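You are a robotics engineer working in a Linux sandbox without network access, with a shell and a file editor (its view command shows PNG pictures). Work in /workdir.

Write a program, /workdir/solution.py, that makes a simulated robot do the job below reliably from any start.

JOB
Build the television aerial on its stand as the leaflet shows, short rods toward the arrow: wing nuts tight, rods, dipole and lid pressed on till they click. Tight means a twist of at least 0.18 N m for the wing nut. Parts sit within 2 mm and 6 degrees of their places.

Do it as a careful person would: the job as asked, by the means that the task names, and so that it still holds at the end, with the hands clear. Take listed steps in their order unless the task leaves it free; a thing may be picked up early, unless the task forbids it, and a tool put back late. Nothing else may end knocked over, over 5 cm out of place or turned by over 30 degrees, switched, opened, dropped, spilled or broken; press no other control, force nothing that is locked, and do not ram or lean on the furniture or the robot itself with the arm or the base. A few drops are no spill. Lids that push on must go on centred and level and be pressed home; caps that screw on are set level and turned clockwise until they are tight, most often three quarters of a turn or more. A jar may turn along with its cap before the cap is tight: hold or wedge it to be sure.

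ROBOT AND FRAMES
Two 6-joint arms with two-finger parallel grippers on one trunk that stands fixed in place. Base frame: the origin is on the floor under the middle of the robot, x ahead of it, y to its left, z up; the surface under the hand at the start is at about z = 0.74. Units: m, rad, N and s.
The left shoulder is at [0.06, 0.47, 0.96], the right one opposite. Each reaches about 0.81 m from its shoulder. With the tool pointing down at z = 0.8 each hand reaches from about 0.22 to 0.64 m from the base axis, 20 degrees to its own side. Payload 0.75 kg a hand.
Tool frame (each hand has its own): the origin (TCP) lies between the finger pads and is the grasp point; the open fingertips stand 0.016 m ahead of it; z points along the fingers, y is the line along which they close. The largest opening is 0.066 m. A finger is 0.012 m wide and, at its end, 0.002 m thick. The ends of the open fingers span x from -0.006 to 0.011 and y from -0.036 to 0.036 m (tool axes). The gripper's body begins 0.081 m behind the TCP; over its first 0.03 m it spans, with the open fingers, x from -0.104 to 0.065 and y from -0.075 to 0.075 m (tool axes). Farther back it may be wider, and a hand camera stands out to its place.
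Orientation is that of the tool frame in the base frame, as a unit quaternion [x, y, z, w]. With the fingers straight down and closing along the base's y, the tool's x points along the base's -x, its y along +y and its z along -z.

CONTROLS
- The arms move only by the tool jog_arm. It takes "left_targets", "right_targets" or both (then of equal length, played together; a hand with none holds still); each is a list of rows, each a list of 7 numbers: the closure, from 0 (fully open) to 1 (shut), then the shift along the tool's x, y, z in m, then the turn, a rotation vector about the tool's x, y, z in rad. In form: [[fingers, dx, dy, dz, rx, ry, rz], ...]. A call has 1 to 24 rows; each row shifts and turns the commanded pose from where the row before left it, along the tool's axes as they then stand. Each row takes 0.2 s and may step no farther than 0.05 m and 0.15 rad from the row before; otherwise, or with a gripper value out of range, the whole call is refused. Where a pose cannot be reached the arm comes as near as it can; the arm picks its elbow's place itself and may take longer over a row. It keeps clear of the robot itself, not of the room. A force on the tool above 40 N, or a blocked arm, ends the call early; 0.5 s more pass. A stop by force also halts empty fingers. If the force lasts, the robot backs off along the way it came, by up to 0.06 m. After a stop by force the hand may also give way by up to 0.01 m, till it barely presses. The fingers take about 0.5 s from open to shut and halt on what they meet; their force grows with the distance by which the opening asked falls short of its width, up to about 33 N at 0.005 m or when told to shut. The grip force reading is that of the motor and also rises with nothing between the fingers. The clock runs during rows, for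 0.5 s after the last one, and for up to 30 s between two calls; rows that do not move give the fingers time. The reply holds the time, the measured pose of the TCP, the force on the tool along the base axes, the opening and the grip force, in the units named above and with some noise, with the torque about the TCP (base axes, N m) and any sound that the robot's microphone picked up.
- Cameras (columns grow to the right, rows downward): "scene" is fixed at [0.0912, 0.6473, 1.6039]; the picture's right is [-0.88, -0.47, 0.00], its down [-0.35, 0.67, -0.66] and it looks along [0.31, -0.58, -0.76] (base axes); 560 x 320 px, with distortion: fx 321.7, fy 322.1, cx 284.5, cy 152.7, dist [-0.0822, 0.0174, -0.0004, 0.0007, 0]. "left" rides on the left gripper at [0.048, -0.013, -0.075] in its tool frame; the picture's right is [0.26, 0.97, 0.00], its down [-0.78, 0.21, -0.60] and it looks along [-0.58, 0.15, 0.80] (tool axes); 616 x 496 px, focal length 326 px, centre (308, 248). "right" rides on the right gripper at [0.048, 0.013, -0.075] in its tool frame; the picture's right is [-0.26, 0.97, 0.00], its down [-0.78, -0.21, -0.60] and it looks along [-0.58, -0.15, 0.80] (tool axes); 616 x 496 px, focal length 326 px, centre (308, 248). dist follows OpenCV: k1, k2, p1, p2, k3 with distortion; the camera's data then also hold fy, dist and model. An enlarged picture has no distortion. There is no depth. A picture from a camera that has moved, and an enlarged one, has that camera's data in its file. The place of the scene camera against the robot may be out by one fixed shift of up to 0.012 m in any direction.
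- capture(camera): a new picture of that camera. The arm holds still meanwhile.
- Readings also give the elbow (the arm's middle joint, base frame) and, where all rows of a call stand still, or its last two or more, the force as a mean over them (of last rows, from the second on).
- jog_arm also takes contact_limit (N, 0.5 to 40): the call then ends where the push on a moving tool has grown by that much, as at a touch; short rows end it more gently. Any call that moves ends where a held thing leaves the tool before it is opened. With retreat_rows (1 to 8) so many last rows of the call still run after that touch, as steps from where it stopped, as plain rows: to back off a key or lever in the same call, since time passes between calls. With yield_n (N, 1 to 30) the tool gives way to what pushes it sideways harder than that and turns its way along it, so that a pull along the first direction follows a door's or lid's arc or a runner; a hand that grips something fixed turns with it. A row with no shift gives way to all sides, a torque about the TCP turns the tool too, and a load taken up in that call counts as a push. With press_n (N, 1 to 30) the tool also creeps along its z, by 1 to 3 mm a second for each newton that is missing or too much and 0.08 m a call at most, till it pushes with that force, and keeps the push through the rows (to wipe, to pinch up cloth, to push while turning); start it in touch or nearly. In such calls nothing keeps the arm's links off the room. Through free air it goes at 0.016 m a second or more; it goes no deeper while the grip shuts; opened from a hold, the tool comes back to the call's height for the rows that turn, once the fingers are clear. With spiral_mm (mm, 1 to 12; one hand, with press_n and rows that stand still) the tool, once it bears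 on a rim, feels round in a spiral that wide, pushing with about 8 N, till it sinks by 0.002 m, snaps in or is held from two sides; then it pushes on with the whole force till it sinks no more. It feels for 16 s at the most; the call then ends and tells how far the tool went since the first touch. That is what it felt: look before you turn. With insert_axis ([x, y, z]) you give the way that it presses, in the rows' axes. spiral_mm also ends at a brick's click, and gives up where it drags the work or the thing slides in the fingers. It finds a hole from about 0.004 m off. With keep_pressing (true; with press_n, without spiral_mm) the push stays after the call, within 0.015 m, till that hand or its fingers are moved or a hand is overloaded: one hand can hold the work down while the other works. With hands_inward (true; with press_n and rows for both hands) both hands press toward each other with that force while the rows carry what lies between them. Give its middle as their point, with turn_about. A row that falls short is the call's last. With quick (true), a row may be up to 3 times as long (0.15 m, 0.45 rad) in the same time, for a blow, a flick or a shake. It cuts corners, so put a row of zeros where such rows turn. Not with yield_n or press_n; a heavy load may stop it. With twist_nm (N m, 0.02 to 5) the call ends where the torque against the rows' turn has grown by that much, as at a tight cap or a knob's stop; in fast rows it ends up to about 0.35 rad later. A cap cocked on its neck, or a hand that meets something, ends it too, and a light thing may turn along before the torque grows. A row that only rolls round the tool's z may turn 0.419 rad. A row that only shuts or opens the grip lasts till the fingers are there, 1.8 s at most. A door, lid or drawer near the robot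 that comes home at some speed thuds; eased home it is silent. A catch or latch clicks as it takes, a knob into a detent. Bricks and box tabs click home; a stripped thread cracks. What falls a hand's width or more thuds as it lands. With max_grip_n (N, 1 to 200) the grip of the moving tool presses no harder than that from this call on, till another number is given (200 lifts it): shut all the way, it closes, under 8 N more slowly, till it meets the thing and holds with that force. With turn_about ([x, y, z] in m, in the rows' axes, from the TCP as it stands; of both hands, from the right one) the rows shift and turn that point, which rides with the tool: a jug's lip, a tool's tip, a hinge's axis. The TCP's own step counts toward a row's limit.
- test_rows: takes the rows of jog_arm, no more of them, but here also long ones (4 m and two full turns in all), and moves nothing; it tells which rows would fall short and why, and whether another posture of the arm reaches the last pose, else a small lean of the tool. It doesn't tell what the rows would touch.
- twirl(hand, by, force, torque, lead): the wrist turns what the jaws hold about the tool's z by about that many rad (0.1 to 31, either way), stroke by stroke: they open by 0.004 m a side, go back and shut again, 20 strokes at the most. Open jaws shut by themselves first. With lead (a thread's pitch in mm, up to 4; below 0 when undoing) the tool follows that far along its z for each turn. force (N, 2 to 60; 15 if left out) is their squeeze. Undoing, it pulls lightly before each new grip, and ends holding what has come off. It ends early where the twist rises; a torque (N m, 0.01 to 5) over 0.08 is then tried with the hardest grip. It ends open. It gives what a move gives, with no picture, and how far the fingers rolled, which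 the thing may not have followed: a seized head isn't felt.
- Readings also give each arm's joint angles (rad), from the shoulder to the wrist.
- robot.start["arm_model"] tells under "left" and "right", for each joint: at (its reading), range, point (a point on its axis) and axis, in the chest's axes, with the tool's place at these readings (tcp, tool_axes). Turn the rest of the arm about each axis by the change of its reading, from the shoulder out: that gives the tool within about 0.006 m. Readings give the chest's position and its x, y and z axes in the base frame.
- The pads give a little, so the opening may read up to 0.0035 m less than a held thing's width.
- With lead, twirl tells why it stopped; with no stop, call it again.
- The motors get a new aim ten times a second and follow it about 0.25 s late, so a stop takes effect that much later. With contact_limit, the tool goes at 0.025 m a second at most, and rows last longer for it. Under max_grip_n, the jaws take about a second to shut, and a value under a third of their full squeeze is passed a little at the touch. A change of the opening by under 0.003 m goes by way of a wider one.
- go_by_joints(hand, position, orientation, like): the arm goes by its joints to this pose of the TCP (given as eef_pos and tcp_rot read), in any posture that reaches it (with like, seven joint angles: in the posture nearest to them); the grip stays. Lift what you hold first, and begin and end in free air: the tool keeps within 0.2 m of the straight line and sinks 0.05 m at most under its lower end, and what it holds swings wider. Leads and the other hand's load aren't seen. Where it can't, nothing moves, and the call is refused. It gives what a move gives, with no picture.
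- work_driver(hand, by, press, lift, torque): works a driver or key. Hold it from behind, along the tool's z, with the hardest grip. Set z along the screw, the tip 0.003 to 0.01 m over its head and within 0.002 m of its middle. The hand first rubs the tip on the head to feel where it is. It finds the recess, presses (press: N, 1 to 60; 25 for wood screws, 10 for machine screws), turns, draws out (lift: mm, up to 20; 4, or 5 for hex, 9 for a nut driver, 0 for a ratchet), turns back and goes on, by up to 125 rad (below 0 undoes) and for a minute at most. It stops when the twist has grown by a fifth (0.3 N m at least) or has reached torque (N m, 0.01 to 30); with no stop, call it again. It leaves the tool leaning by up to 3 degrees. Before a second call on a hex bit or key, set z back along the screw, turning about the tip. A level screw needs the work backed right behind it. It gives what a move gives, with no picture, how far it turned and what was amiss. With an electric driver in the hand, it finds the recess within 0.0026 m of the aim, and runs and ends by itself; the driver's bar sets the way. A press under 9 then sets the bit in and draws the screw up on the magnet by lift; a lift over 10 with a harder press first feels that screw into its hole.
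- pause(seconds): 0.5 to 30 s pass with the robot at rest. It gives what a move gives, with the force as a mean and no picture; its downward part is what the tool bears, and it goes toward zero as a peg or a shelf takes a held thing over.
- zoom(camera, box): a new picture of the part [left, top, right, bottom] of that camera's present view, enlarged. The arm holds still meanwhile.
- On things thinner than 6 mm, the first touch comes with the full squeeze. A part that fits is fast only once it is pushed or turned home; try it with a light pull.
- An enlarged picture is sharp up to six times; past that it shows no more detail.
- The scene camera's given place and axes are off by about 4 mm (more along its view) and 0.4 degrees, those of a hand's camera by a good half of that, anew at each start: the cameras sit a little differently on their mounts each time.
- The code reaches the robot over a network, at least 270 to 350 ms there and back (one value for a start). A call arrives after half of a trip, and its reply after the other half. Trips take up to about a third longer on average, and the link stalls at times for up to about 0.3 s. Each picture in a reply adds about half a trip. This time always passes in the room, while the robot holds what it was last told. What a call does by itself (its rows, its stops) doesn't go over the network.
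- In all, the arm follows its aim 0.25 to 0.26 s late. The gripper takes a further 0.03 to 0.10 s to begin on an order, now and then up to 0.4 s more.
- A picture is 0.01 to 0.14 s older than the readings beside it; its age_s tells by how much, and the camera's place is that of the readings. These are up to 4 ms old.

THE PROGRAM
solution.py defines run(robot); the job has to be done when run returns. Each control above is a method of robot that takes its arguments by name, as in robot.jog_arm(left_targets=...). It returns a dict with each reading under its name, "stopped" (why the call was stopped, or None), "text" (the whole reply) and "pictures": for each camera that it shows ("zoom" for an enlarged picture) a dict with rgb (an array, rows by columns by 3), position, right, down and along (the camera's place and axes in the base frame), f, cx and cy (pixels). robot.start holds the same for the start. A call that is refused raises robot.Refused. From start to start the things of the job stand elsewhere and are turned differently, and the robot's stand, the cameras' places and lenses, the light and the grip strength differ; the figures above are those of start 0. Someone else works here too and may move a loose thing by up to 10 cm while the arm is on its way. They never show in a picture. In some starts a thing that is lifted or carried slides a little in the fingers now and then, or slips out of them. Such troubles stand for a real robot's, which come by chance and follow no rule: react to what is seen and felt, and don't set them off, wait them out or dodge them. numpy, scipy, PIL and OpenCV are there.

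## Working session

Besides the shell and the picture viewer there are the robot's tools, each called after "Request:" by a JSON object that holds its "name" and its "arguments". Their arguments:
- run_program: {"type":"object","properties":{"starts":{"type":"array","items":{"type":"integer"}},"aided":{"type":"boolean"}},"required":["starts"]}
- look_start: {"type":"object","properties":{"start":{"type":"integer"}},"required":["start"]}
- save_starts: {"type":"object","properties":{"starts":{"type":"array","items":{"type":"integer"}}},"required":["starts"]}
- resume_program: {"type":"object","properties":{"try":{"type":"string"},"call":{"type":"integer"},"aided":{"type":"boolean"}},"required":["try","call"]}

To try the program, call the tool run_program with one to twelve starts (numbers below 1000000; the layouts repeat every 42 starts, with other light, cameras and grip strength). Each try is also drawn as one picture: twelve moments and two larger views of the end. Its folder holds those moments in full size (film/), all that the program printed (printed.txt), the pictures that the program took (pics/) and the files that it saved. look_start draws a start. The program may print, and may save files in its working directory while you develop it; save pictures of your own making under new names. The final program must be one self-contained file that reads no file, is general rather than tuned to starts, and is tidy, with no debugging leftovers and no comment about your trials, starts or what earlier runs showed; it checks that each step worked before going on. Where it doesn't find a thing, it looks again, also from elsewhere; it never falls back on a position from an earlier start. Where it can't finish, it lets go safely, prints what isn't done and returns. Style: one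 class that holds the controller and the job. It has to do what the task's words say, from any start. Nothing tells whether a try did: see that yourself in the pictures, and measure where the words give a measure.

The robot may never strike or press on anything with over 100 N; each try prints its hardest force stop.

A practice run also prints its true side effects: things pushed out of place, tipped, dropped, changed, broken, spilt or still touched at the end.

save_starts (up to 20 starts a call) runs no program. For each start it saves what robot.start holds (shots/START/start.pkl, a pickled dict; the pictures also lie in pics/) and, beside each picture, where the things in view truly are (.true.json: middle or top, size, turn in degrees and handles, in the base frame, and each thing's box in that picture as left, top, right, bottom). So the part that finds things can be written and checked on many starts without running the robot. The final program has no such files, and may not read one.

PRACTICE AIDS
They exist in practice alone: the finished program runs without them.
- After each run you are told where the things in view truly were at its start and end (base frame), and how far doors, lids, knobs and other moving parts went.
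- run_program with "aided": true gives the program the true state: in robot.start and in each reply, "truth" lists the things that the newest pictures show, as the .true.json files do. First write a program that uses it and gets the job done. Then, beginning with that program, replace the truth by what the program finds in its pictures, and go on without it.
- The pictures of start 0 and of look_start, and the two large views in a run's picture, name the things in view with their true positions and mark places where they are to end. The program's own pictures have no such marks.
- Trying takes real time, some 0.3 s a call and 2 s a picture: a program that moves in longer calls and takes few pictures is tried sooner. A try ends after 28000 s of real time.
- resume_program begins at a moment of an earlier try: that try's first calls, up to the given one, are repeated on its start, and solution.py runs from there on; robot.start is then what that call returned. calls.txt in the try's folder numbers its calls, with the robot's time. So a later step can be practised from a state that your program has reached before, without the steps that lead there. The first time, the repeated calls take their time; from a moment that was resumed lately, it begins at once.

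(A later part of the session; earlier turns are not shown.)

```bash
cd /workdir; cat src/f_core.py
```

```text
# ---------------------------------------------------------------- the controller and the job
JOINT_ERRORS = np.array([[0.014, 0.016, 0.02, 0.028, 0.034, 0.034], [0, 0.0015, 0.003, 0.02, 0.02, 0], [0.003] * 6, [0.003] * 6])
WOBBLE = spread(0.8, 0.8, 0.8, 0.18, 0.18, 0.12)
FIT_NOISE = spread(0.12, 0.12, 0.12, 0.1, 0.1, 0.1)
MAT_NOISE = spread(3, 5, 4, 0.5, 0.5, 0.4)
SAG = np.array([0, 0.025, 0.004, 0, 0.002, 0])
PLAY = np.array([0.0024, 0.019, 0.006, 0.0015, 0.003, 0.0024])
STIFFNESS = np.array([300.0, 530, 300, 100, 130, 30])
SLIDING = spread(1, 1, 0.1, 0.03, 0.03, 0.3)
DETOURS = np.random.default_rng(0).uniform((-0.06, -0.06, 0), (0.06, 0.06, 0.03), (60, 2, 3))
PECKS = np.array([(0, 0), (0, 0), (0, -1), (0, 1), (-1, 0), (1, 0), (-1, -1), (1, 1), (1, -1), (-1, 1)]) * 1.2 * MM
PECKS_ALONG = np.array([(0, 0), (0, 0), (-1, 0), (1, 0), (0, -1), (0, 1), (-2, 0), (2, 0)]) * 1.2 * MM


class AerialBuilder:
    def __init__(self, robot):
        self.robot, self.reply = robot, robot.start
        self.q = {hand: read_joints(robot.start, hand) for hand in HANDS}
        self.aim = {hand: self.q[hand].copy() for hand in HANDS}
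        self.play = {hand: np.zeros(6) for hand in HANDS}
        self.closure, self.grip = dict.fromkeys(HANDS, 0.0), dict.fromkeys(HANDS)
        self.lens = {hand: inv(read_pose(robot.start, hand)) @ camera_pose(robot.start['pictures'][hand]) for hand in HANDS}
        self.nodes, self.P = {}, np.zeros((0, 0))
        self.steps, self.mounted, self.cleared, self.transfers = list(LEAFLET), [], [], 0
        self.stage = self.placed = self.lost_at = None
        self.mountable = self.shifted = self.clicked = False
        self.add('mat', None, shift(0.48, 0, MAT), spread(50, 80, 0.3, 0.03, 0.03, 0.5))
        for hand in HANDS:
            self.add(hand + ' base', None, frame(None, SHOULDER[hand]), spread(3, 3, 3, 0.35, 0.35, 0.2))
            self.add(hand + ' arm', hand + ' base', None, JOINT_ERRORS.ravel() + 1e-9, hand=hand, errors=np.zeros((4, 6)))
            self.add(hand + ' wrist', hand + ' arm', np.eye(4), spread(1.2, 1.2, 1.2, 0.3, 0.3, 0.5))
            self.add(hand, hand + ' wrist', np.eye(4), WOBBLE)
            self.add(hand + ' camera', hand, self.lens[hand], spread(1.7, 1.7, 3.2, 0.25, 0.25, 0.25))
            self.find_fingers(hand, make_view(robot.start['pictures'][hand]))

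    # ---- the filter: a tree of frames with one covariance
    def add(self, name, parent, T, deviations, **more):
        """Enters a frame, or starts it anew, at T in its parent."""
        size, count = len(self.P), len(deviations)
        at = self.nodes[name].at if name in self.nodes else slice(size, size + count)
        if at.stop > size:
            self.P = np.pad(self.P, (0, count))
        self.P[at], self.P[:, at] = 0, 0
        self.P[at, at] = np.diag(np.square(deviations))
        kept = vars(self.nodes[name]) if name in self.nodes else {'kind': None}
        self.nodes[name] = Rec(**{**kept, 'parent': parent, 'T': T, 'at': at, **more})

    def joint_errors(self, hand, q):
        terms = np.array([np.ones(6), gravity_load(hand, q), np.sin(q), np.cos(q)])
        return (terms * self.nodes[hand + ' arm'].errors).sum(0), terms

    def chain(self, name):
        """A frame's pose in the base frame, and how each entry of the state nudges it."""
        if name is None:
            return np.eye(4), np.zeros((6, len(self.P)))
        node = self.nodes[name]
        T, J = self.chain(node.parent)
        step, own = node.T, np.eye(6)
        if step is None:
            errors, terms = self.joint_errors(node.hand, self.q[node.hand])
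            q = self.q[node.hand] + errors
            step = shift(*-SHOULDER[node.hand]) @ forward(node.hand, q)
            own = np.tile(jacobian(node.hand, q), 4) * terms.ravel()
        J = adjoint(step) @ J
        J[:, node.at] += own
        return T @ step, J

    def pose(self, name):
        node = self.nodes[name]
        if node.T is None:
            return self.chain(name)[0]
        return node.T if node.parent is None else self.pose(node.parent) @ node.T

    def relative(self, name, base):
        (T, J), (B, K) = self.chain(name), self.chain(base)
        D = inv(B) @ T
        return D, J - adjoint(D) @ K

    def doubt(self, name, base=None):
        J = self.relative(name, base)[1]
        return np.sqrt(np.diag(J @ self.P @ J.T))

    def update(self, J, H, pull):
        """Takes in a measurement of the nudge J, given by its information H and information vector."""
        gain = self.P @ J.T @ np.linalg.inv(np.eye(len(H)) + H @ J @ self.P @ J.T)
        change = gain @ pull
        self.P -= gain @ H @ J @ self.P
        self.P = (self.P + self.P.T) / 2
        for node in self.nodes.values():
            if node.T is None:
                node.errors = node.errors + change[node.at].reshape(4, 6)
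            else:
                node.T = nudge(node.T, change[node.at])

    def absorb(self, J, cover, found, noise):
        """Takes in a fit that was made with the prior covariance cover, and may be off by some noise about its middle."""
        A = adjoint(shift(*-found.middle))
        damp = np.linalg.inv(np.eye(6) + found.H @ A @ np.diag(noise ** 2) @ A.T)
        self.update(J, damp @ found.H, damp @ (found.H + np.linalg.inv(cover)) @ found.away)

    def tie(self, name, base, T, deviations):
        """Takes in that a frame lies at T in another, within deviations along T's axes."""
        D, J = self.relative(name, base)
        H = np.diag(1 / np.square(deviations))
        self.update(J, H, H @ offset(D, T))

    def loosen(self, name, deviations):
        at = self.nodes[name].at
        self.P[at, at] += np.diag(np.square(deviations))

    def attach(self, name, parent):
        node = self.nodes[name]
        node.T, J = self.relative(name, parent)
        node.parent = parent
        self.P[node.at] = J @ self.P
        self.P[:, node.at] = self.P @ J.T

    def note_joints(self, hand, q):
        """Follows the arm to q; what the model of its errors leaves over fades along the way."""
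        node, kept = self.nodes[hand], np.exp(-norm(q - self.q[hand]) / 0.8 - 0.01)
        self.q[hand], node.T = q, nudge(np.eye(4), kept * offset(np.eye(4), node.T))
        self.P[node.at] *= kept
        self.P[:, node.at] *= kept
        self.loosen(hand, WOBBLE * np.sqrt(1 - kept ** 2))

    def joints_for(self, hand, T, margin=0.0):
        """The joint readings at which the tool truly is at T, or None."""
        tool = self.nodes[hand + ' wrist'].T @ self.nodes[hand].T
        q = inverse(hand, shift(*SHOULDER[hand]) @ inv(self.nodes[hand + ' base'].T) @ T @ inv(tool), -0.12)
        if q is not None:
            q = q - self.joint_errors(hand, q - self.nodes[hand + ' arm'].errors[0])[0]
        return q if q is not None and within_range(q, margin) else None

    # ---- looking
    def width(self, hand):
        return float(self.reply[hand + '_gripper_width'])

    def find_fingers(self, hand, view):
        """Measures the camera's place on the hand by the edges of the fingers."""
        both = assemble([p for s in (-1, 1) for p in finger_shape(s, 500 * self.width(hand))])
        C, J = self.relative(hand, hand + ' camera')
        cover = J @ self.P @ J.T
        found = search(view, both, C, cover)
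        if found and found.score > 0.2:
            self.absorb(J, cover, found, FIT_NOISE)

    def picture(self, hand):
        """A new view of the hand's camera."""
        reply = self.robot.capture(camera=hand)
        picture = reply['pictures'][hand]
        self.listen(reply)
        self.note_joints(hand, joints_at(hand, self.q[hand], camera_pose(picture) @ inv(self.lens[hand])))
        return self.view_of(hand, picture)

    def view_of(self, hand, picture):
        view, eye = make_view(picture), inv(self.nodes[hand + ' camera'].T)
        view.hand, view.camera = hand, hand + ' camera'
        view.q, view.width = self.q[hand].copy(), self.width(hand)  # dev
        view.fingers = [(FINGERS[s], eye @ shift(y=s * self.width(hand) / 2)) for s in (-1, 1)]
        return view

    def blockers(self, view, without=()):
        """The fingers and the parts that may stand in the way of a view."""
        eye = inv(self.pose(view.camera))
        return view.fingers + [(SHAPES[kind], eye @ T) for name, (kind, T) in self.layout().items() if name not in without]

    def match(self, view, name, slack=np.zeros(6), tries=4, riders=()):
        """The best fit in a view of a part, as one body with its riders; or None.

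        It is sought where it is known to be, with some more slack for it or for the stand that it is mounted on."""
        (C, J), shape = self.relative(name, view.camera), SHAPES[self.nodes[name].kind]
        if riders:
            bodies = [(SHAPES[self.nodes[other].kind], inv(self.pose(view.camera)) @ self.pose(other)) for other in (name, *riders)]
            shape = joined([(other, inv(C) @ U) for other, U in bodies[:1] + overlapping(view, shape, C, bodies[1:], 1000)])
        play = J[:, self.nodes[self.carrier(name)].at] * slack
        cover = J @ self.P @ J.T + play @ play.T + np.diag(FIT_NOISE ** 2)
        found = search(view, shape, C, cover, self.blockers(view, (name, *riders)), tries)
        self.trace_fit(view, name + '+' * bool(riders), found, found is not None and found.score >= 0.25 and found.odd < 45, slack.any(), shape)  # dev
        if found is None or found.score < 0.25 or found.odd > 45:
            return None
        found.J, found.cover = J, cover
        return found

    def carrier(self, name):
        return 'stand' if name in self.mounted else name

    def locate(self, view, name, slack=None, tries=4, riders=()):
        """Takes in the fit of a part in a view. With slack, a clearly better fit farther away wins. Returns the fit or None."""
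        found = self.match(view, name, tries=tries, riders=riders)
        if slack is not None:
            other = self.match(view, name, slack, 8, riders)
            if other and other.score > (0.35 * bool(riders) if not found else (1.12 if found.odd < 12 else 1) * found.score):
                self.loosen(self.carrier(name), slack)
                found = other
        if found:
            far = max(1.0, norm(move(found.C, found.middle)) / 0.13)
            self.absorb(found.J, found.cover, found, FIT_NOISE * (4 if riders else far))
        return found

    def locate_work(self, view, slack=5 * SLIDING):
        """Takes in the fit of the stand with all that is mounted on it, as it may have been pushed a little."""
        first, *riders = self.mounted + ['stand']
        return self.locate(view, first, slack, riders=riders)

    # ---- moving
    def jog(self, hand, aims, closure=None, **options):
        """Sets the fingers and takes the commanded joints through the given ones. Returns why that was stopped, if it was."""
        if closure is not None:
            self.closure[hand] = float(np.clip(closure, 0, 1))
        stops, last, longest = [], self.aim[hand], spread(140, 140, 140, 24, 24, 24) if options.get('quick') else spread(45, 45, 45, 8, 8, 8)
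        for aim in aims:
            step = offset(forward(hand, last), forward(hand, aim)) / longest
            stops += list(np.linspace(last, aim, int(max(norm(step[:3]), norm(step[3:]))) + 2)[1:])
            last = aim
        for k in range(0, len(stops), 24):
            rows, aim, play, T = [], self.aim[hand], self.play[hand], forward(hand, self.aim[hand])
            for q in stops[k:k + 24]:
                step = offset(T, forward(hand, q)).round(4)
                rows.append([self.closure[hand], *step.tolist()])
                T = nudge(T, step)
                q = joints_at(hand, q, T)
                aim, play = q, np.clip(play + q - aim, -PLAY, PLAY)
            reply = self.robot.jog_arm(**{hand + '_targets': rows}, **options)
            self.aim[hand], self.play[hand] = aim, play
            stopped = self.note_reply(hand, reply)
            if stopped:
                return stopped
        return None

    def note_reply(self, moved, reply):
        """Takes in the readings after a hand has moved. Returns why it was stopped, if it was."""
        self.reply, stopped = reply, reply['stopped']
        self.listen(reply)
        for hand in HANDS:
            q = read_joints(reply, hand)
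            if hand == moved or norm(q - self.q[hand]) > 0.003:
                self.note_joints(hand, q)
        if stopped and 'now the measured one' in stopped:
            self.aim[moved] = self.q[moved].copy()
        elif np.abs(self.q[moved] - self.aim[moved])[:5].max() > 0.08:
            log('   RESYNC', moved, (self.q[moved] - self.aim[moved]).round(3))  # dev
            self.aim[moved], stopped = self.q[moved] - SAG, stopped or 'the arm has not followed'
        return stopped

    def listen(self, reply):
        """Notes the sounds of a part that clicks on or pops off."""
        for sound in re.findall('snap|click|pop', reply['text'].partition('heard')[2].partition('\n')[0]):
            self.clicked = sound != 'pop'

    def aims_along(self, hand, path, start=None):
        """What to command so that the joints follow a path, from a start or from where they are, in spite of the play
        that friction leaves them."""
        aims, aim, play, last = [], self.aim[hand], self.play[hand], self.q[hand] if start is None else start
        for q in path:
            take_up = (np.sign(q - last) * PLAY - play) * np.minimum(np.abs(q - last) / 0.0015, 1)
            if abs(take_up[1]) > 0.012:
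                aims.append(aim + 0.8 * take_up)
            aim, play, last = aim + take_up + q - last, play + take_up, q
            aims.append(aim)
        return aims

    def line(self, hand, goal, pace):
        """Joint readings along the straight line from the tool's true pose to the goal."""
        start = self.pose(hand)
        way = offset(start, goal)
        count = int(np.ceil(max(norm(way[:3]) / pace, norm(way[3:]) / 0.08, 1e-6)))
        return self.through(hand, [nudge(start, way * (k + 1) / count) for k in range(count)])

    def through(self, hand, poses, slight=0.014):
        """Joint readings for true poses of the tool.

        The shoulder has the most friction: where it would turn only slightly, the other joints stand in for it."""
        path = [self.joints_for(hand, T, -0.04) for T in poses]
        if any(q is None for q in path):
            raise RuntimeError('the place is out of reach')
        if np.abs(np.array(path)[:, 1] - self.q[hand][1]).max() < slight:
            for q in path:
                J = np.diag([1, 1, 1, 0.01, 0.01, 0.01]) @ adjoint(shift(*PAD)) @ jacobian(hand, q)
                q += np.insert(np.linalg.lstsq(np.delete(J, 1, 1), J[:, 1], rcond=None)[0], 1, -1) * (q[1] - self.q[hand][1])
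        return path

    def follow(self, hand, path, closure=None, **options):
        """Takes the joints along a path; False if the move was stopped."""
        return not self.jog(hand, self.aims_along(hand, path), closure, **options)

    def glide(self, hand, goal, pace=0.012, closure=None, **options):
        """Moves the tool straight to its goal, pace metres a row."""
        return self.follow(hand, self.line(hand, goal, pace), closure, **options)

    def set_fingers(self, hand, width):
        self.jog(hand, [self.aim[hand]], 1 - width / OPENING)

    def ease(self, hand, goal, joints):
        """A short move by those joints alone that takes the foot of the load, or the fingertips, to where the goal has them."""
        T, q = self.pose(hand), self.q[hand].copy()
        W = np.diag([1, 1, 1 if 1 in joints else 0.01, 0.01, 0.01, 0.1]) @ adjoint(frame(T[:3, :3].T)) @ adjoint(shift(*self.tip(hand)))
        q[joints] += np.linalg.lstsq((W @ jacobian(hand, q))[:, joints], W @ offset(T, goal), rcond=None)[0]
        return self.follow(hand, [q])

    def tip(self, hand):
        return self.nodes[self.load(hand)].T[:3, 3] if self.load(hand) else PAD

    def settle(self, hand, goal, tolerance=0.0005):
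        """Corrects what the last move left over sideways. The wrist does it, for it has the least friction."""
        for _ in range(4):
            error = move(goal, self.tip(hand)) - move(self.pose(hand), self.tip(hand))
            log('   settle', (error * 1e3).round(1), mm(offset(self.pose(hand), goal))[3:])  # dev
            if norm(error[:2]) < tolerance:
                return
            if norm(error[:2]) < 0.004:
                self.ease(hand, goal, [3, 4, 5])
            else:
                self.glide(hand, lifted(goal, -max(error[2], 0)))

    def bearing(self, hand):
        """The force with which the hand presses down."""
        return self.reply[hand + '_force'][2]

    def push(self, hand, force):
        """Makes the motors press down harder by that force, so that the tool does not slide sideways."""
        aim, pressure = self.aim[hand], jacobian(hand, self.q[hand])[:3].T @ (self.pose(hand)[2, :3] * -force) / STIFFNESS
        self.jog(hand, [aim + pressure / 2, aim + pressure])

    def relax(self, hand):
        """Takes the aim of the motors back to where the arm is."""
        self.jog(hand, [(self.aim[hand] + self.q[hand] - SAG) / 2, self.q[hand] - SAG])
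```

```bash
cd /workdir; cat src/e_plan.py src/c_parts.py
```

```text
# ---------------------------------------------------------------- room for the hand
BODY = assemble(box(-16, 26, -77, 77, -96, -70) + box(24, 68, -26, 26, -92, -66) + box(-35, 32, -30, 30, -215, -60)
                + box(-114, -33, -24, 24, -143, -98))
ROBOT = np.array([(x, y, 0.835) for x in (0.08, 0.13, 0.175) for y in np.arange(-0.7, 0.7, 0.01)]
                 + [(0.06 + 0.07 * np.cos(a), y + 0.07 * np.sin(a), z) for y in (-0.47, 0.47)
                    for a in np.arange(-2, 2.1, 0.25) for z in np.arange(0.85, 1.0, 0.015)])
EASEL = np.array([(0.2 + 0.35 * z, y, z) for y in np.arange(-0.25, 0.25, 0.012) for z in np.arange(0, 0.24, 0.015)])
WALL = np.array([(x, -0.785, z) for x in np.arange(-0.3, 0.45, 0.02) for z in np.arange(0, 0.5, 0.02)])
PARKED = np.array([-0.1, -0.15, 1.55, 0, 1.65, 0])


def surface_points(shape):
    """Points along the edges and across the faces of a shape's solids."""
    points = []
    for solid in shape.solids:
        on = np.abs(solid.corners @ solid.planes[:, :3].T - solid.planes[:, 3]) < 1e-6
        for (a, faces_a), (b, faces_b) in itertools.combinations(zip(solid.corners, on), 2):
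            if (faces_a & faces_b).any():
                points.append(np.linspace(a, b, int(norm(a - b) / 0.004) + 2))
    points = np.vstack(points)
    return points[np.unique(np.round(points / 0.002), axis=0, return_index=True)[1]]


CLOUDS = {kind: surface_points(shape) for kind, shape in SHAPES.items()}


def distance(shape, points, far=0.03):
    """About how far the nearest of the points is from a shape, in its frame; far at the most."""
    low, high = shape.corners.min(0) - far, shape.corners.max(0) + far
    points = points[((points > low) & (points < high)).all(1)]
    return float((shape.planes[..., :3] @ points.T - shape.planes[..., 3:]).max(1).min(initial=far))


def lowest(shape, T):
    return float((shape.corners @ T[2, :3]).min() + T[2, 3])


def fingertips_low(T, width):
    return min(lowest(FINGERS[s], T @ shift(y=s * width / 2)) for s in (-1, 1))


def hand_room(T, width, points):
    """The room that the hand has to spare among the points; the body needs more of it than the fingers."""
    p = move(inv(T), points)
    body = min(distance(BODY, p), lowest(BODY, T) - MAT)
    p[:, 1] = np.abs(p[:, 1]) - width / 2
    return min(distance(FINGERS[1], p) - 0.001, (body - 0.005) / 2)


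def arm_room(hand, q, points):
    wrist, elbow = links(hand, q)[0][[4, 2], :3, 3]
    p = points[points[:, 2] > min(wrist[2], elbow[2]) - 0.07] - elbow
    along = wrist - elbow
    aside = p - np.outer(np.clip(p @ along / (along @ along), 0, 1), along)
    return float(np.linalg.norm(aside, axis=1).min(initial=1)) - 0.04


def lean(T):
    """How far the fingers are from pointing down."""
    return np.pi - tilt(T)


def strain(q, T):
    """How poor a posture is for fine work: a stretched arm, a leaning hand, joints near their ends."""
    if q is None or q[2] < 0.56 or lean(T) > 72 * DEG:
        return np.inf
    ends = np.maximum(0.3 - np.minimum(q - LOWEST, HIGHEST - q), 0)
    return (max(1.1 - q[2], 0) / 0.3) ** 2 + (lean(T) / (35 * DEG)) ** 2 + 10 * float(ends @ ends) + 0.1 * q[3] ** 2


# ---------------------------------------------------------------- how the parts can be held, and where they go
def grips(point, width, yaw=0, fits=True, cost=0.0, pitches=range(-48, 49, 8), rolls=(0,), depth=5.0):
    """Ways to pinch a point of a part (mm and degrees), the fingertips at most depth below it. With those that fit, it can be mounted."""
    found = []
    for flip, pitch, roll in itertools.product((0, 180), pitches, rolls):
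        R = tool_axes((yaw + flip) * DEG, pitch * DEG, roll * DEG)
        G = frame(R, np.array(point) * MM - R @ PAD)
        too_deep = (point[2] - depth) * MM - fingertips_low(G, width * MM) if fits else 0
        found.append(Rec(G=lifted(G, max(too_deep, 0)), width=width * MM, fits=fits, cost=cost))
    return found


def pinches(point, width, axis):
    """Ways from all round to pinch a point of a part along one of its axes, for a part that has fallen over."""
    pitches = [pitch for pitch in range(-180, 180, 15) if abs(pitch) > 48 or axis == 'z']
    return grips(point, width, 90 * (axis == 'x'), False, 0.5, pitches, (90 * (axis == 'z'),))


ALL_ROUND = range(-180, 180, 15)
ROD_GRIPS = grips((0, 0, 18.5), 14, 90, depth=7) + [grip for y in (-24, 24) for grip in (
    grips((0, y, 16), 9.7, 90, cost=2.0, pitches=range(-32, 33, 16), rolls=(-15, 0, 15), depth=8)
    + grips((0, y, 16), 9.7, 90, False, 0.5, pitches=(-24, 0, 24), rolls=[r for r in ALL_ROUND if abs(r) > 15]))]
GRIPS = {
    'boom': grips((8, 0, 8.5), 15, depth=6) + pinches((8, 0, 7.5), 15, 'z'),
    'clamp': grips((0, 0, 7.5), 22.2) + pinches((0, 0, 6), 12, 'z') + [
        grip for x in (-29, 29) for grip in grips((x, 0, 7.5), 22.2, fits=False, cost=0.7) + pinches((x, 0, 6), 22.2, 'y')],
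    'nut': grips((0, 0, 5), 14.5, depth=3.8) + grips((0, 0, 12), 32, 90, False, 0.5, ALL_ROUND) + pinches((0, 0, 4.5), 14.5, 'y'),
    'bracket': grips((-4.5, 0, 21), 14.8) + grips((19.5, 0, 53), 14.8, cost=0.7) + [
        grip for x, top in STEPS[1:] for grip in pinches((x, 0, top - 6), 14.8, 'y') + pinches((x + 3, 0, top - 6), 12, 'z')]
        + grips((43.4, 0, 87), 24, 90, False, 0.5, ALL_ROUND),
    'dipole': grips((0, 0, 20), 44.6, 90, depth=3.5) + grips((0, 0, 20), 54, cost=0.5, depth=3.7)
        + pinches((0, 0, 18.4), 44.6, 'x') + pinches((0, 0, 18.4), 54, 'y') + pinches((14, 9.5, 14), 28, 'z') + pinches((-14, 9.5, 14), 28, 'z'),
    'balun': grips((0, 0, 15), 16, 90, depth=6) + grips((0, 0, 15), 21.2, depth=6)
        + pinches((0, 0, 11), 16, 'x') + pinches((0, 0, 11), 21.2, 'y') + pinches((0, 0, 0.6), 28, 'x') + pinches((0, 0, 0.6), 38, 'y'),
    'lid': grips((0, 0, 14), 44, 90, depth=7) + grips((0, 0, 14), 54, cost=0.5, depth=7)
        + pinches((0, 0, 12), 44, 'x') + pinches((0, 0, 12), 54, 'y'),
    **dict.fromkeys(ROD_LENGTHS, ROD_GRIPS)}
MIDDLES = {'stand': (0, 0, 10), 'boom': (13, 0, 7.5), 'clamp': (0, 0, 7.5), 'nut': (0, 0, 7), 'bracket': (8, 0, 34), 'dipole': (0, 0, 18), 'balun': (0, 0, 7),
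           'lid': (0, 0, 15), **dict.fromkeys(ROD_LENGTHS, (0, 0, 15))}
SMALL, STRADDLING = ('clamp', 'nut', 'balun', 'lid'), ('dipole', *ROD_LENGTHS)
STROKE, CLEAR, DRIVE, CLENCH = np.pi + 0.65, 0.042, 0.017, 0.0135


def resting(kind, R):
    """The pose into which a part falls when it is let go on a level surface (z = 0), turned by R."""
    corners = SHAPES[kind].corners - np.array(MIDDLES[kind]) * MM
    for size in (0.05, 0.01, 0.002):
        tips = np.array([np.eye(3)] + [turn(size * axis) for axis in spokes(UP, 16)[:16]])
        rolls = np.array([turn(size * axis) for axis in np.vstack([np.eye(3), -np.eye(3)])])
        for _ in range(200):
            ways = np.vstack([tips @ R, R @ rolls])
            best = np.argmax((ways[:, 2] @ corners.T).min(1) - 1e-7 * (np.arange(len(ways)) > 0))
            R = ways[best]
            if not best:
                break
    return grounded(kind, R)


def grounded(kind, R):
    return lifted(frame(R), -lowest(SHAPES[kind], frame(R)))


def righting(kind, G, width):
    """The ways to set a part that is held so down on z = 0, first those in which it falls least and ends most nearly upright."""
    upright, middle = grounded(kind, np.eye(3)), np.append(np.array(MIDDLES[kind]) * MM, 1)
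    options = [Rec(held=upright, lands=upright, cost=lean(G))] if lean(G) < 48.5 * DEG else []
    for bearing, drop in itertools.product(() if options else np.arange(8) * np.pi / 4, (0, 0.012)):
        turns = {slant: ry(slant) @ rz(bearing) @ DOWN @ G[:3, :3].T for slant in np.arange(10, 71, 5) * DEG}
        for slant in sorted(turns, key=lambda slant: -turns[slant][2, 2]):
            held = lifted(grounded(kind, turns[slant]), drop)
            if lowest(BODY, held @ G) > 0.007 and fingertips_low(held @ G, width + 0.008) > 0.001 and (held - upright)[2] @ middle < 0.04:
                lands = max((resting(kind, ry(error) @ turns[slant]) for error in (-6 * DEG, 3 * DEG)), key=tilt)
                cost = 8 * tilt(lands) + 2 * tilt(inv(lands) @ held) + (held - lands)[2] @ middle / 0.006 + slant
                options.append(Rec(held=held, lands=lands, cost=cost))
                break
    return sorted(options, key=lambda option: option.cost)


def leaflet_step(kind, on, x, z, first, turns=2, thread=0.0):
    """A part's seat (mm) on another, how far above it they first meet, in how many ways it can be turned there,
    and how far it is screwed down from there."""
    seats = [frame(rz(2 * np.pi * k / turns), (x * MM, 0, z * MM)) for k in range(turns)]
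    return Rec(kind=kind, on=on, seats=seats, first=first * MM, thread=thread * MM, clicks=kind in ('dipole', 'lid', *ROD_LENGTHS))


LEAFLET = [leaflet_step(*entry) for entry in (
    ('boom', 'stand', -10.1, 85.8, 26.2, 1), ('clamp', 'boom', 0, 6, 11.2),
    ('nut', 'boom', -25, 23.6, 2.6, 18, 5.6), ('nut', 'boom', 25, 23.6, 2.6, 18, 5.6),
    ('bracket', 'boom', -220.5, 5.5, 13, 1), ('nut', 'boom', -265, 25.4, 2.6, 18, 6.9),
    ('dipole', 'boom', -125, 5.2, 9.8), ('balun', 'dipole', 0, 22, 8), ('lid', 'dipole', 0, 22, 6),
    *[('reflector', 'bracket', x, top - 9.1, 9.1) for x, top in STEPS],
    *[(kind, 'boom', x, 5.9, 9.1) for kind, places in (('red', (-68, 70)), ('yellow', (125, 180)), ('green', (235, 290))) for x in places])]


def effort(hand, T):
    return strain(inverse(hand, T, 0.04), T)


def posture_cost(hand, T, width, points, rise=0.008):
    """How hard it is to work with the tool at T, to come to it along the fingers and to rise from it."""
    cost = effort(hand, T)
    if cost == np.inf or inverse(hand, lifted(T, rise), 0.02) is None or inverse(hand, backed(T, 0.05), 0.02) is None:
        return np.inf
    near = points[np.abs(points - backed(T, 0.06)[:3, 3]).max(1) < 0.17]
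    room = np.inf
    for U in (T, backed(T, 0.02), backed(T, 0.045), lifted(T, rise)):
        room = min(room, hand_room(U, width, near))
        if room < 0:
            return np.inf
    if arm_room(hand, inverse(hand, T), points) < 0.005:
        return np.inf
    return cost + 2 * max(1 - room / 0.003, 0)


def pick_option(hand, grip, kind, T, points, skews=((0, 0),)):
    """The best way to take a part that lies at T with this grip, the jaws twisted and tipped by one of the skews (degrees)."""
    plain, best = T @ grip.G, None
    if lean(plain) > 53 * DEG or norm(plain[:2, 3] - SHOULDER[hand][:2]) > 0.76:
        return None
    floor, own, pad = max(lowest(SHAPES[kind], T), TABLE), move(T, CLOUDS[kind]), move(plain, PAD)
    for twist, tip in skews:
        cost = grip.cost + abs(twist) / 12 + abs(tip) / 8
        tool = turned(turned(plain, tip * DEG * np.cross(plain[:3, 1], UP), pad), twist * DEG * UP, pad) if twist or tip else plain
        if cost + effort(hand, tool) >= (best.cost if best else np.inf):
            continue
        p = move(inv(tool), own)
        between = np.abs(p[(np.abs(p[:, 0] - PAD[0]) < 0.007) & (np.abs(p[:, 2] - 0.008) < 0.008), 1])
        width = max(grip.width, 2 * between.max(initial=0)) if twist or tip else grip.width
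        for gap, more in ((0.007, 0), (0.011, 0.2), (0.004, 0.8)):
            opening = min(width + 2 * gap, OPENING)
            higher = max(floor + 0.0012 - fingertips_low(tool, opening), 0)
            if higher < (0.005 if tip else 0.003):
                total = cost + more + posture_cost(hand, lifted(tool, higher), opening, np.vstack([points, own]))
                if total < (best.cost if best else np.inf):
                    best = Rec(cost=total, hand=hand, grip=grip, G=inv(T) @ lifted(tool, higher), opening=opening, skew=(twist, tip), stage=None)
                    break
    return best


def transfer_picks(kind, T, points, skewed=False):
    """All the ways to take a part that lies at T; the skewed ones meet a small part at a slant."""
    skews = list(itertools.product((0, 12, -12, 24, -24, 36, -36, 48, -48), (0, 8, -8, 16, -16, 24, -24)))[1:] if skewed else [(0, 0)]
    if kind in SMALL or not skewed:
        for grip in sorted(GRIPS[kind], key=lambda grip: lean(T @ grip.G)):
            yield from filter(None, (pick_option(hand, grip, kind, T, points, skews) for hand in HANDS))


def easiest_pick(kind, T, points):
    """The cost of the easiest way to take a part, or of the first that is easy enough."""
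    least = np.inf
    for option in itertools.chain(transfer_picks(kind, T, points), transfer_picks(kind, T, points, True)):
        least = min(least, option.cost)
        if least < 2:
            break
    return least


def seat_option(hand, G, width, step, fixture, points):
    """The cost and the seat that suit a part held so best."""
    ranked = sorted((effort(hand, fixture @ seat @ G), k) for k, seat in enumerate(step.seats) if lean(G) < 53 * DEG)
    costs = [(posture_cost(hand, fixture @ step.seats[k] @ G, width + 0.007, points, step.first + 0.008), k)
             for cost, k in ranked[:4] if cost < np.inf]
    cost, k = min(costs, default=(np.inf, 0))
    return cost, step.seats[k]


def direct_way(kind, T, points, seatings):
    """The best pick of a part at T after which it can be mounted at once."""
    best = None
    for seating in seatings:
        if best and seating.cost + seating.grip.cost >= best.cost:
            break
        option = pick_option(seating.hand, seating.grip, kind, T, points, [(0, 0), (10, 0), (-10, 0)][:3 if kind in SMALL else 1])
        if option and (best is None or option.cost + seating.cost < best.cost):
            best = option
            best.cost += seating.cost
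    return best


def rolled(T, angle):
    """The tool's pose when the middle of the fingers is on the axis of T and they are rolled about it."""
    return T @ frame(rz(angle)) @ shift(x=-PAD[0])


def turning_way(hand, seat, points):
    """The best posture for spinning a nut down to its seat by rolling the wrist: the joints at the middle of a stroke."""
    near, best = points[np.abs(points - seat).max(1) < 0.25], None
    rolls = np.arange(-11, 12) * STROKE / 15
    for slant, bearing in [(0, 0)] + list(itertools.product(np.arange(5, 31, 5) * DEG, np.arange(12) * 30 * DEG)):
        R = rz(bearing) @ ry(slant) @ DOWN
        for higher in (0, 0.003):
            tips = max(0.002 + 0.023 * math.sin(slant), 0.007) + higher
            T = frame(R, seat + 0.014 * UP - (0.0157 - (0.014 - tips) / math.cos(slant)) * R[:, 2])
            q = inverse(hand, T, -0.2)
            if q is None:
                continue
            q[5] = 0
            T = forward(hand, q)
            cost = effort(hand, T) + (slant / 0.3) ** 2 + higher / 0.01
            if cost >= (best.cost if best else np.inf) or inverse(hand, backed(T, 0.04), 0.02) is None or arm_room(hand, q, points) < 0.005:
                continue
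            rooms = np.array([hand_room(rolled(T, roll), CLEAR, near) for roll in rolls])
            for k in range(len(rolls) - 15):
                total, middle = cost + 3 * max(1 - rooms[k:k + 16].min() / 0.003, 0) ** 2, (rolls[k] + rolls[k + 15]) / 2
                if total + 0.1 * abs(middle) < (best.cost if best else np.inf):
                    best = Rec(cost=total + 0.1 * abs(middle), hand=hand, T=T @ frame(rz(middle)), room=rooms[k:k + 16].min())
    return best
def legs(length, height):
    """The two legs of a clip, which straddle the boom."""
    return [p for s in (-1, 1) for p in prism([(s * 11.1, 0), (s * 9.7, 0), (s * 7.9, 1.6), (s * 7.9, height), (s * 11.1, height)],
                                              -length, length, 'x', w=0.6)]


def stud(x, foot, top):
    return tube((x, 0, foot), (x, 0, top - 1), 2.8, ends=(0.5, 0)) + ring((x, 0, top), 2.0, rim=True)


def rod_shape(half):
    return (box(-7, 7, -11.1, 11.1, 9.1, 23, 1.3, w=2) + legs(7, 9.1)
            + [p for s in (-1, 1) for p in tube((0, s * 11.1, 16), (0, s * half, 16), 4.7, ends=(1, 2), vague=1.2)])


def stand_shape():
    arrow = [(89.6, -9.2), (124.6, -9.2), (124.6, -22.4), (155, 0), (124.6, 22.4), (124.6, 9.2), (89.6, 9.2)]
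    return (box(-170, 170, -42.5, 42.5, 0, 8.5, 2) + tube((-10.1, 0, 8.5), (-10.1, 0, 79.8), 12.4, ends=(0.5, 0))
            + box(-50.2, 30, -13.3, 13.3, 79.8, 85.8, 1.8) + stud(-35.1, 85.8, 112) + stud(14.9, 85.8, 112)
            + outline([(x, y, 8.6) for x, y in arrow]))


def boom_shape(sides=1.0):
    holes = [ring((x, 0, 15), 3.35 if abs(x) == 25 else 2.37, w=3) for x in (-125, -68, -25, 25, 70, 125, 180, 235, 290)]
    ends = [outline([(x, -7.5, 15), (x, 7.5, 15)]) for x in (-279.5, 305.5)] if sides < 1 else []
    return box(-279.5, 305.5, -7.5, 7.5, 0, 15, w=sides) + stud(-265, 15, 28) + sum(holes + ends, [])


def clamp_shape():
    return (box(-37.5, 37.5, -11.1, 11.1, 9, 12) + box(-37.5, 37.5, -11.1, -7.9, 0, 9) + box(-37.5, 37.5, 7.9, 11.1, 0, 9)
            + [p for x in (-25, 25) for p in ring((x, 0, 12), 3.7, w=2) + ring((x, 0, 9), 3.7, (0, 0, -1), 2)])


def nut_shape():
    wing = [(5.3, 0), (12.25, 4.5), (16, 12.2), (14.5, 19), (9.35, 19), (5.3, 9.5)]
    return (tube((0, 0, 0), (0, 0, 9), 7.26) + ring((0, 0, 9), 3.3) + ring((0, 0, 0), 3.3, (0, 0, -1))
            + [p for s in (-1, 1) for p in prism([(s * x, z) for x, z in wing], -1.5, 1.5, 'y')])


def bracket_shape():
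    pieces = box(-24.6, 25.4, -7.4, 7.4, 9.5, 13) + ring((-44.5, 0, 13), 3.5, w=2)
    for x0, x1 in ((-55.5, -24.6), (25.4, 43.3)):
        pieces += box(x0, x1, -11, 11, 9.5, 13) + box(x0, x1, -11, -8.1, 0, 9.5) + box(x0, x1, 8.1, 11, 0, 9.5)
    for x, top in STEPS:
        pieces += box(x - 12, x + 12, -7.4, 7.4, top - 12, top) + ring((x, 0, top), 2.4, w=2)
        if top > 25:
            pieces += box(x - 12, x - 7, -7, 7, 13, top - 12)
    return pieces


def dipole_shape():
    pieces = (box(-22.3, 22.3, -27, 27, 14.8, 22, 2.7) + box(-18.5, 18.5, -23.5, 23.5, 22, 28) + legs(20, 14.8)
              + outline([(14.5, 19.5, 28), (-14.5, 19.5, 28), (-14.5, -19.5, 28), (14.5, -19.5, 28)]))
    for s in (-1, 1):
        bow = [(16.45 * np.cos(a), s * (108 + 16.45 * np.sin(a)), 17.25) for a in np.linspace(0, np.pi, 5)]
        path = [(16.45, s * 27, 17.25)] + bow + [(-16.45, s * 27, 17.25)]
        for a, b in zip(path, path[1:]):
            pieces += tube(a, b, 2.85, ends=(0, 0), vague=0.6)
    return pieces


def balun_shape():
    return box(-14, 14, -19, 19, 0, 1.3) + box(-8, 8, -10.6, 10.6, -2, 20, 3.4) + ring((0, 14.2, 1.5), 3) + ring((0, -14.2, 1.5), 3)


def lid_shape():
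    return box(-22, 22, -27, 27, 0, 24, 1) + outline([(x, y, 0) for x, y in ((19, 24), (-19, 24), (-19, -24), (19, -24))], (0, 0, -1))


def finger_shape(s, apart=0.0):
    """A finger in the tool's frame, on side s and that many mm from the middle."""
    tip, root, knuckle, carrier = [(x0, x1, s * (apart + y0), s * (apart + y1), z) for x0, x1, y0, y1, z in (
        (-1.5, 8.6, 0.2, 1.7, 15.7), (-17.5, 17.5, 4.5, 22.2, -30), (-27, 29, 3, 25, -42), (-33, 29, 4, 25, -62))]
    return loft(tip, root) + loft(root, knuckle, w=0) + loft(knuckle, carrier, w=0)


STEPS = ((-4.5, 25), (19.5, 59), (43.4, 93))
ROD_LENGTHS = {'reflector': 139, 'red': 84, 'yellow': 74, 'green': 64}
SHAPES = {kind: assemble(pieces) for kind, pieces in {
    'stand': stand_shape(), 'boom': boom_shape(), 'clamp': clamp_shape(), 'nut': nut_shape(), 'bracket': bracket_shape(),
    'dipole': dipole_shape(), 'balun': balun_shape(), 'lid': lid_shape(),
    **{kind: rod_shape(half) for kind, half in ROD_LENGTHS.items()}}.items()}
FINGERS = {s: assemble(finger_shape(s)) for s in (-1, 1)}
TABLE, MAT, MAT_SIZE, WORK_AREA = 0.740, 0.747, np.array([0.36, 0.9]), np.array([0.33, 0.72])
MAT_SHAPE = assemble(box(-180, 180, -450, 450, -2, 0))
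SINGLE = ('stand', 'boom', 'clamp', 'bracket', 'dipole', 'balun', 'lid')
```

```bash
cd /workdir; cat src/g_plan.py src/h_move.py
```

```text
    # ---- planning
    def layout(self):
        """Each part's kind and pose."""
        return {name: (node.kind, self.pose(name)) for name, node in self.nodes.items() if node.kind}

    def loose(self, kind):
        """The parts of a kind whose place is known and that are yet to be mounted."""
        return [name for name, node in self.nodes.items() if node.kind == kind and name not in self.mounted]

    def obstacles(self, layout, without=None):
        wall = move(self.pose('mat'), WALL) + [0, 1.5 * self.doubt('mat')[1], 0]
        return np.vstack([ROBOT, wall] + [move(T, CLOUDS[kind]) for name, (kind, T) in layout.items() if name != without])

    def foresee(self, index, name):
        """The obstacles as they will be when a step's turn has come for a part, and the pose of what it goes on."""
        layout, used = self.layout(), {name, *self.mounted}
        del layout[name]
        for k in range(len(self.mounted), index):
            step = self.steps[k]
            other = step.kind if step.kind in SINGLE else k
            if other != name:
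                layout[other] = (step.kind, layout[step.on][1] @ step.seats[0])
        return self.obstacles(layout), layout[self.steps[index].on][1]

    def seatings(self, step, fixture, points):
        """The hands and grips with which a step can be done, the best first."""
        options = [Rec(hand=hand, grip=grip, cost=1.5 * seat_option(hand, grip.G, grip.width, step, fixture, points)[0])
                   for hand in HANDS for grip in GRIPS[step.kind] if grip.fits]
        return sorted([o for o in options if o.cost < np.inf], key=lambda o: o.cost + o.grip.cost)

    def free_spots(self, points):
        """Places on the mat, each with its distance to the nearest thing that stands there or hangs over it."""
        spots = move(self.pose('mat'), np.array([(x, y, 0) for x in np.arange(-0.15, 0.16, 0.025) for y in np.arange(-0.4, 0.41, 0.025)]))
        clear = cKDTree(points[:, :2]).query(spots[:, :2])[0]
        return spots[clear > 0.022], clear[clear > 0.022]

    def on_mat(self, kind, T):
        """Whether a part at T has its foot on the mat and keeps off the leaflet behind it."""
        corners = move(inv(self.pose('mat')) @ T, SHAPES[kind].corners)
        foot = corners[corners[:, 2] < corners[:, 2].min() + 0.002]
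        return (np.abs(foot[:, :2]) < MAT_SIZE / 2 - 0.015).all() and np.abs(corners[:, 0]).max() < MAT_SIZE[0] / 2 + 0.01

    def staging(self, kind, hand, G, width, now, then, seatings):
        """Where and how to set a held part down, the more upright the better."""
        stages = (self.stage_for(kind, hand, G, width, way, now, then, seatings) for way in righting(kind, G, width)[:3])
        return next(filter(None, stages), None)

    def stage_for(self, kind, hand, G, width, setting, now, then, seatings):
        """Where to set a held part down so that it is easy to take up again, if possible straight for its step.

        now and then are the obstacles at the two times."""
        held, lands = setting.held, setting.lands
        spots, clear = self.free_spots(np.vstack([now, then]))
        stretch = {h: (np.maximum(np.linalg.norm(spots[:, :2] - SHOULDER[h][:2], axis=1) - 0.5, 0) / 0.06) ** 2 for h in HANDS}
        anyhow = [Rec(hand=hand, grip=grip, cost=5.0) for grip in sorted(GRIPS[kind], key=lambda grip: lean(lands @ grip.G))[:16]]
        for takers in ([seatings[:12]] if seatings and tilt(lands) < 0.1 else []) + [anyhow]:
            rank = stretch[hand] + np.min([stretch[s.hand] for s in takers[:6]], 0) + np.maximum(0.06 - clear, 0) / 0.02
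            found = []
            for k in np.argsort(rank)[:70]:
                near = [p[np.abs(p - spots[k]).max(1) < 0.32] for p in (now, then)]
                stages = [frame(rz(a), spots[k]) for a in heading(self.pose('mat')) + np.arange(12) * 30 * DEG]
                stages = [S for S in stages if self.on_mat(kind, S @ lands)]
                rough = [effort(hand, S @ held @ G) + min(s.cost + effort(s.hand, S @ lands @ s.grip.G) for s in takers) for S in stages]
                for cost, S in sorted(zip(rough, stages), key=lambda item: item[0])[:5]:
                    room = min(distance(SHAPES[kind], move(inv(S @ lands), p)) for p in near) if cost < np.inf else 0
                    cost = posture_cost(hand, S @ held @ G, width + 0.008, near[0]) if room > 0.012 else np.inf
                    way = direct_way(kind, S @ lands, near[1], takers) if cost < np.inf else None
                    if way:
                        found.append(Rec(cost=setting.cost + cost + way.cost + (0.03 - room) / 0.01 + 0.3 * rank[k], T=S @ held, lands=S @ lands))
                        break
                if len(found) == 4:
                    break
            if found:
                return min(found, key=lambda o: o.cost)
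        return None

    def staged_way(self, kind, T, now, then, seatings):
        """The best pick of a part at T for setting it down at a better place."""
        picks, found = list(transfer_picks(kind, T, now)), []
        picks = picks or list(transfer_picks(kind, T, now, skewed=True))
        righted = lambda option: min((way.cost for way in righting(kind, option.G, option.grip.width)), default=np.inf)
        for option in sorted(sorted(picks, key=lambda o: o.cost)[:40], key=lambda o: o.cost + righted(o))[:6]:
            stage = self.staging(kind, option.hand, option.G, option.grip.width, now, then, seatings)
            if stage:
                found.append(Rec(**{**vars(option), 'cost': option.cost + stage.cost + 3, 'stage': stage}))
            if len(found) == 2:
                break
        return min(found, key=lambda o: o.cost, default=None)

    def best_way(self, step):
        """The part to take next for a step, and how: straight to its seat, or to a better place first."""
        layout, names = self.layout(), self.loose(step.kind)
        seat = (layout[step.on][1] @ step.seats[0])[:3, 3]
        names = [name for name in names if norm(layout[name][1][:3, 3] - seat) < 0.02] or names
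        points = {name: self.obstacles(layout, name) for name in names}
        seatings = self.seatings(step, layout[step.on][1], points[names[0]] if len(names) == 1 else self.obstacles(layout))
        ways = {name: direct_way(step.kind, layout[name][1], points[name], seatings) for name in names}
        for name in sorted(names, key=lambda n: tilt(layout[n][1])):
            if min(way.cost if way else np.inf for way in ways.values()) > seatings[0].cost + 7 + 3 * self.transfers:
                staged = self.staged_way(step.kind, layout[name][1], points[name], points[name], seatings)
                ways[name] = min(filter(None, (ways[name], staged)), key=lambda way: way.cost, default=None)
        return min(((name, way) for name, way in ways.items() if way), key=lambda item: item[1].cost, default=(names[0], None))

    def clearing(self, name, taken):
        """How to move a part aside now, if it will be hard to reach once the part that is to be taken has been mounted."""
        step, layout = self.steps[len(self.mounted)], self.layout()
        kind, T = layout[name]
        after = {**layout, taken: (step.kind, layout[step.on][1] @ step.seats[0])}
        if distance(SHAPES[step.kind], move(inv(after[taken][1]) @ T, CLOUDS[kind]), 0.2) >= 0.2 or all(s.kind != kind for s in self.steps):  # dev
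            return None  # dev
        if distance(SHAPES[step.kind], move(inv(after[taken][1]) @ T, CLOUDS[kind]), 0.2) >= 0.2:
            return None
        later = easiest_pick(kind, T, self.obstacles(after, name))
        now = self.obstacles(layout, name)
        if later < 3 or easiest_pick(kind, T, now) > min(later - 1, 20):
            return None
        index = max(k for k, s in enumerate(self.steps) if s.kind == kind)
        then, fixture = self.foresee(index, name)
        return self.staged_way(kind, T, now, then, self.seatings(self.steps[index], fixture, then))

    # ---- travelling
    def tool_at(self, hand, q):
        """Where the tool truly is when the joints read q."""
        arm = shift(*-SHOULDER[hand]) @ forward(hand, q + self.joint_errors(hand, q)[0])
        return self.nodes[hand + ' base'].T @ arm @ self.nodes[hand + ' wrist'].T @ self.nodes[hand].T

    def load(self, hand):
        return next((name for name, node in self.nodes.items() if node.kind and node.parent == hand), None)

    def surroundings(self, hand):
        """Points on all that a travelling hand has to keep clear of."""
        other = links(OTHER[hand], self.q[OTHER[hand]])[0][[2, 4, 5], :3, 3]
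        arm = (np.linspace(other[:-1], other[1:], 12).reshape(-1, 1, 3) + 0.07 * np.vstack([np.eye(3), -np.eye(3)])).reshape(-1, 3)
        return np.vstack([self.obstacles(self.layout(), self.load(hand)), move(self.pose('mat'), EASEL), arm])

    def clearance(self, hand, q, points):
        """The room around the hand, its load and the forearm at the joint readings q; 0.03 at the most."""
        T, load, width = self.tool_at(hand, q), self.load(hand), max(self.width(hand), OPENING * (1 - self.closure[hand]))
        bodies = [(BODY, T)] + [(FINGERS[s], T @ shift(y=s * width / 2)) for s in (-1, 1)]
        if load:
            bodies.append((SHAPES[self.nodes[load].kind], T @ self.nodes[load].T))
        rooms = [arm_room(hand, q, points), 0.03]
        for shape, U in bodies:
            corners = move(U, shape.corners)
            near = points[((points > corners.min(0) - 0.03) & (points < corners.max(0) + 0.03)).all(1)]
            rooms += [distance(shape, move(inv(U), near)), corners[:, 2].min() - TABLE]
        return min(rooms)

    def above(self, hand, T, height):
        """Joint readings for the pose T raised to a height, and drawn in toward the shoulder as far as need be."""
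        inward = unit(np.append(SHOULDER[hand][:2] - T[:2, 3], 0))
        for k in range(9):
            q = self.joints_for(hand, shift(*(0.02 * k * inward + max(height - T[2, 3], 0) * UP)) @ T, 0.02)
            if q is not None and q[2] > 0.6:
                return q
        return None

    def routes(self, hand, end):
        """Ways through the joints' space to the readings end, the shortest first."""
        S, E = self.pose(hand), self.tool_at(hand, end)
        yield [end]
        for height in (0.85, 0.9, 0.95, 1.0, 1.06):
            for out, back in ((0, 0), (0.05, 0), (0, 0.05), (0.05, 0.05)):
                first, last = backed(S, out), backed(E, back)
                stops = [self.joints_for(hand, first), self.above(hand, first, height), self.above(hand, last, height), self.joints_for(hand, last)]
                yield [q for q in stops if q is not None] + [end]
            near = [self.above(hand, frame(T[:3, :3], SHOULDER[hand] + (T[:3, 3] - SHOULDER[hand]) * [0.8, 0.8, 1]), height) for T in (S, E)]
            yield [q for q in (self.above(hand, S, height), *near, self.above(hand, E, height)) if q is not None] + [end]
        for shifts, height in zip(DETOURS, itertools.cycle((0.92, 0.98, 1.04))):
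            first, last = shift(*shifts[0]) @ S, shift(*shifts[1]) @ E
            stops = [self.joints_for(hand, first), self.above(hand, first, height), self.above(hand, last, height), self.joints_for(hand, last)]
            yield [q for q in stops if q is not None] + [end]

    def travel(self, hand, end, width=None):
        """Takes the hand through free air to the joint readings end, by a route with room to spare."""
        if end is None:
            raise RuntimeError('the place is out of reach')
        if width is not None:
            self.closure[hand] = 1 - width / OPENING
        points, load, best = self.surroundings(hand), self.load(hand), None
        span = np.abs(SHAPES[self.nodes[load].kind].corners).max() if load else 0
        ends = [self.clearance(hand, q, points) for q in (self.q[hand], end)]
        for tried, stops in enumerate(self.routes(hand, end)):
            path, gone, last = [], [0.0], self.q[hand]
            for stop in stops:
                turns = np.abs(stop - last)
                sweep = turns @ [0.5, 0.55, 0.4, 0.1, 0.2, 0.03] + span * (turns[0] + turns[3:].sum())
                count = int(np.ceil(max(sweep / 0.045, turns[3:].sum() / 0.22 + turns[:3].sum() / 0.15) - 0.05))
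                path += [last + (stop - last) * (k + 1) / count for k in range(count)]
                gone += [gone[-1] + sweep * (k + 1) / count for k in range(count)]
                last = stop if count else last
            spare = 0.0
            for q, s in zip(path, gone[1:]):
                need = min(0.025, ends[0] - 0.002 + 0.12 * s, ends[1] - 0.002 + 0.12 * (gone[-1] - s))
                spare = min(spare, (self.clearance(hand, q, points) - need) / (0.6 * abs(need) + 0.003))
                if best and spare <= best.spare:
                    break
            else:
                best = Rec(spare=spare, path=path or [end])
            if best.spare >= (0 if tried < 25 else -0.5):
                break
        log('travel', hand, len(best.path), 'spare', round(best.spare, 1), tried, (np.array(ends) * 1e3).round())  # dev
        if best.spare < -1:
            raise RuntimeError('no free way for the hand')
        if not self.follow(hand, best.path, quick=True):
            raise RuntimeError('the hand was stopped on its way')

    def park(self, hand):
        q = PARKED
        if norm(self.q[hand] - q) > 0.2:
            self.travel(hand, q)

    def lookout(self, hand, point, reach, avoid=()):
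        """Joint readings and their cost for a view of a point from about that far above, unlike the views to avoid."""
        options, points = [], self.surroundings(hand)
        for slant, bearing, spin in itertools.product((0, 0.25, 0.5, 0.75), np.arange(8) * np.pi / 4, np.arange(12) * np.pi / 6):
            R = rz(bearing) @ ry(slant) @ rz(spin) @ DOWN
            if slant or not bearing:
                q = inverse(hand, frame(R @ rx(-0.2), point - reach * R[:, 2]) @ inv(self.lens[hand]), 0.1)
                if q is not None and q[2] > 0.7:
                    alike = sum(max(0, 1 - norm(R[:, 2] - d) / 0.5) for d in avoid)
                    options.append((4 * slant ** 2 + 0.15 * norm(q - self.q[hand]) + 0.15 * abs(q[3]) + 3 * alike, q, R[:, 2]))
        for cost, q, direction in sorted(options, key=lambda o: o[0])[:30]:
            if self.clearance(hand, q, points) > 0.025:
                return Rec(cost=cost, hand=hand, q=q, direction=direction)
        return None
```

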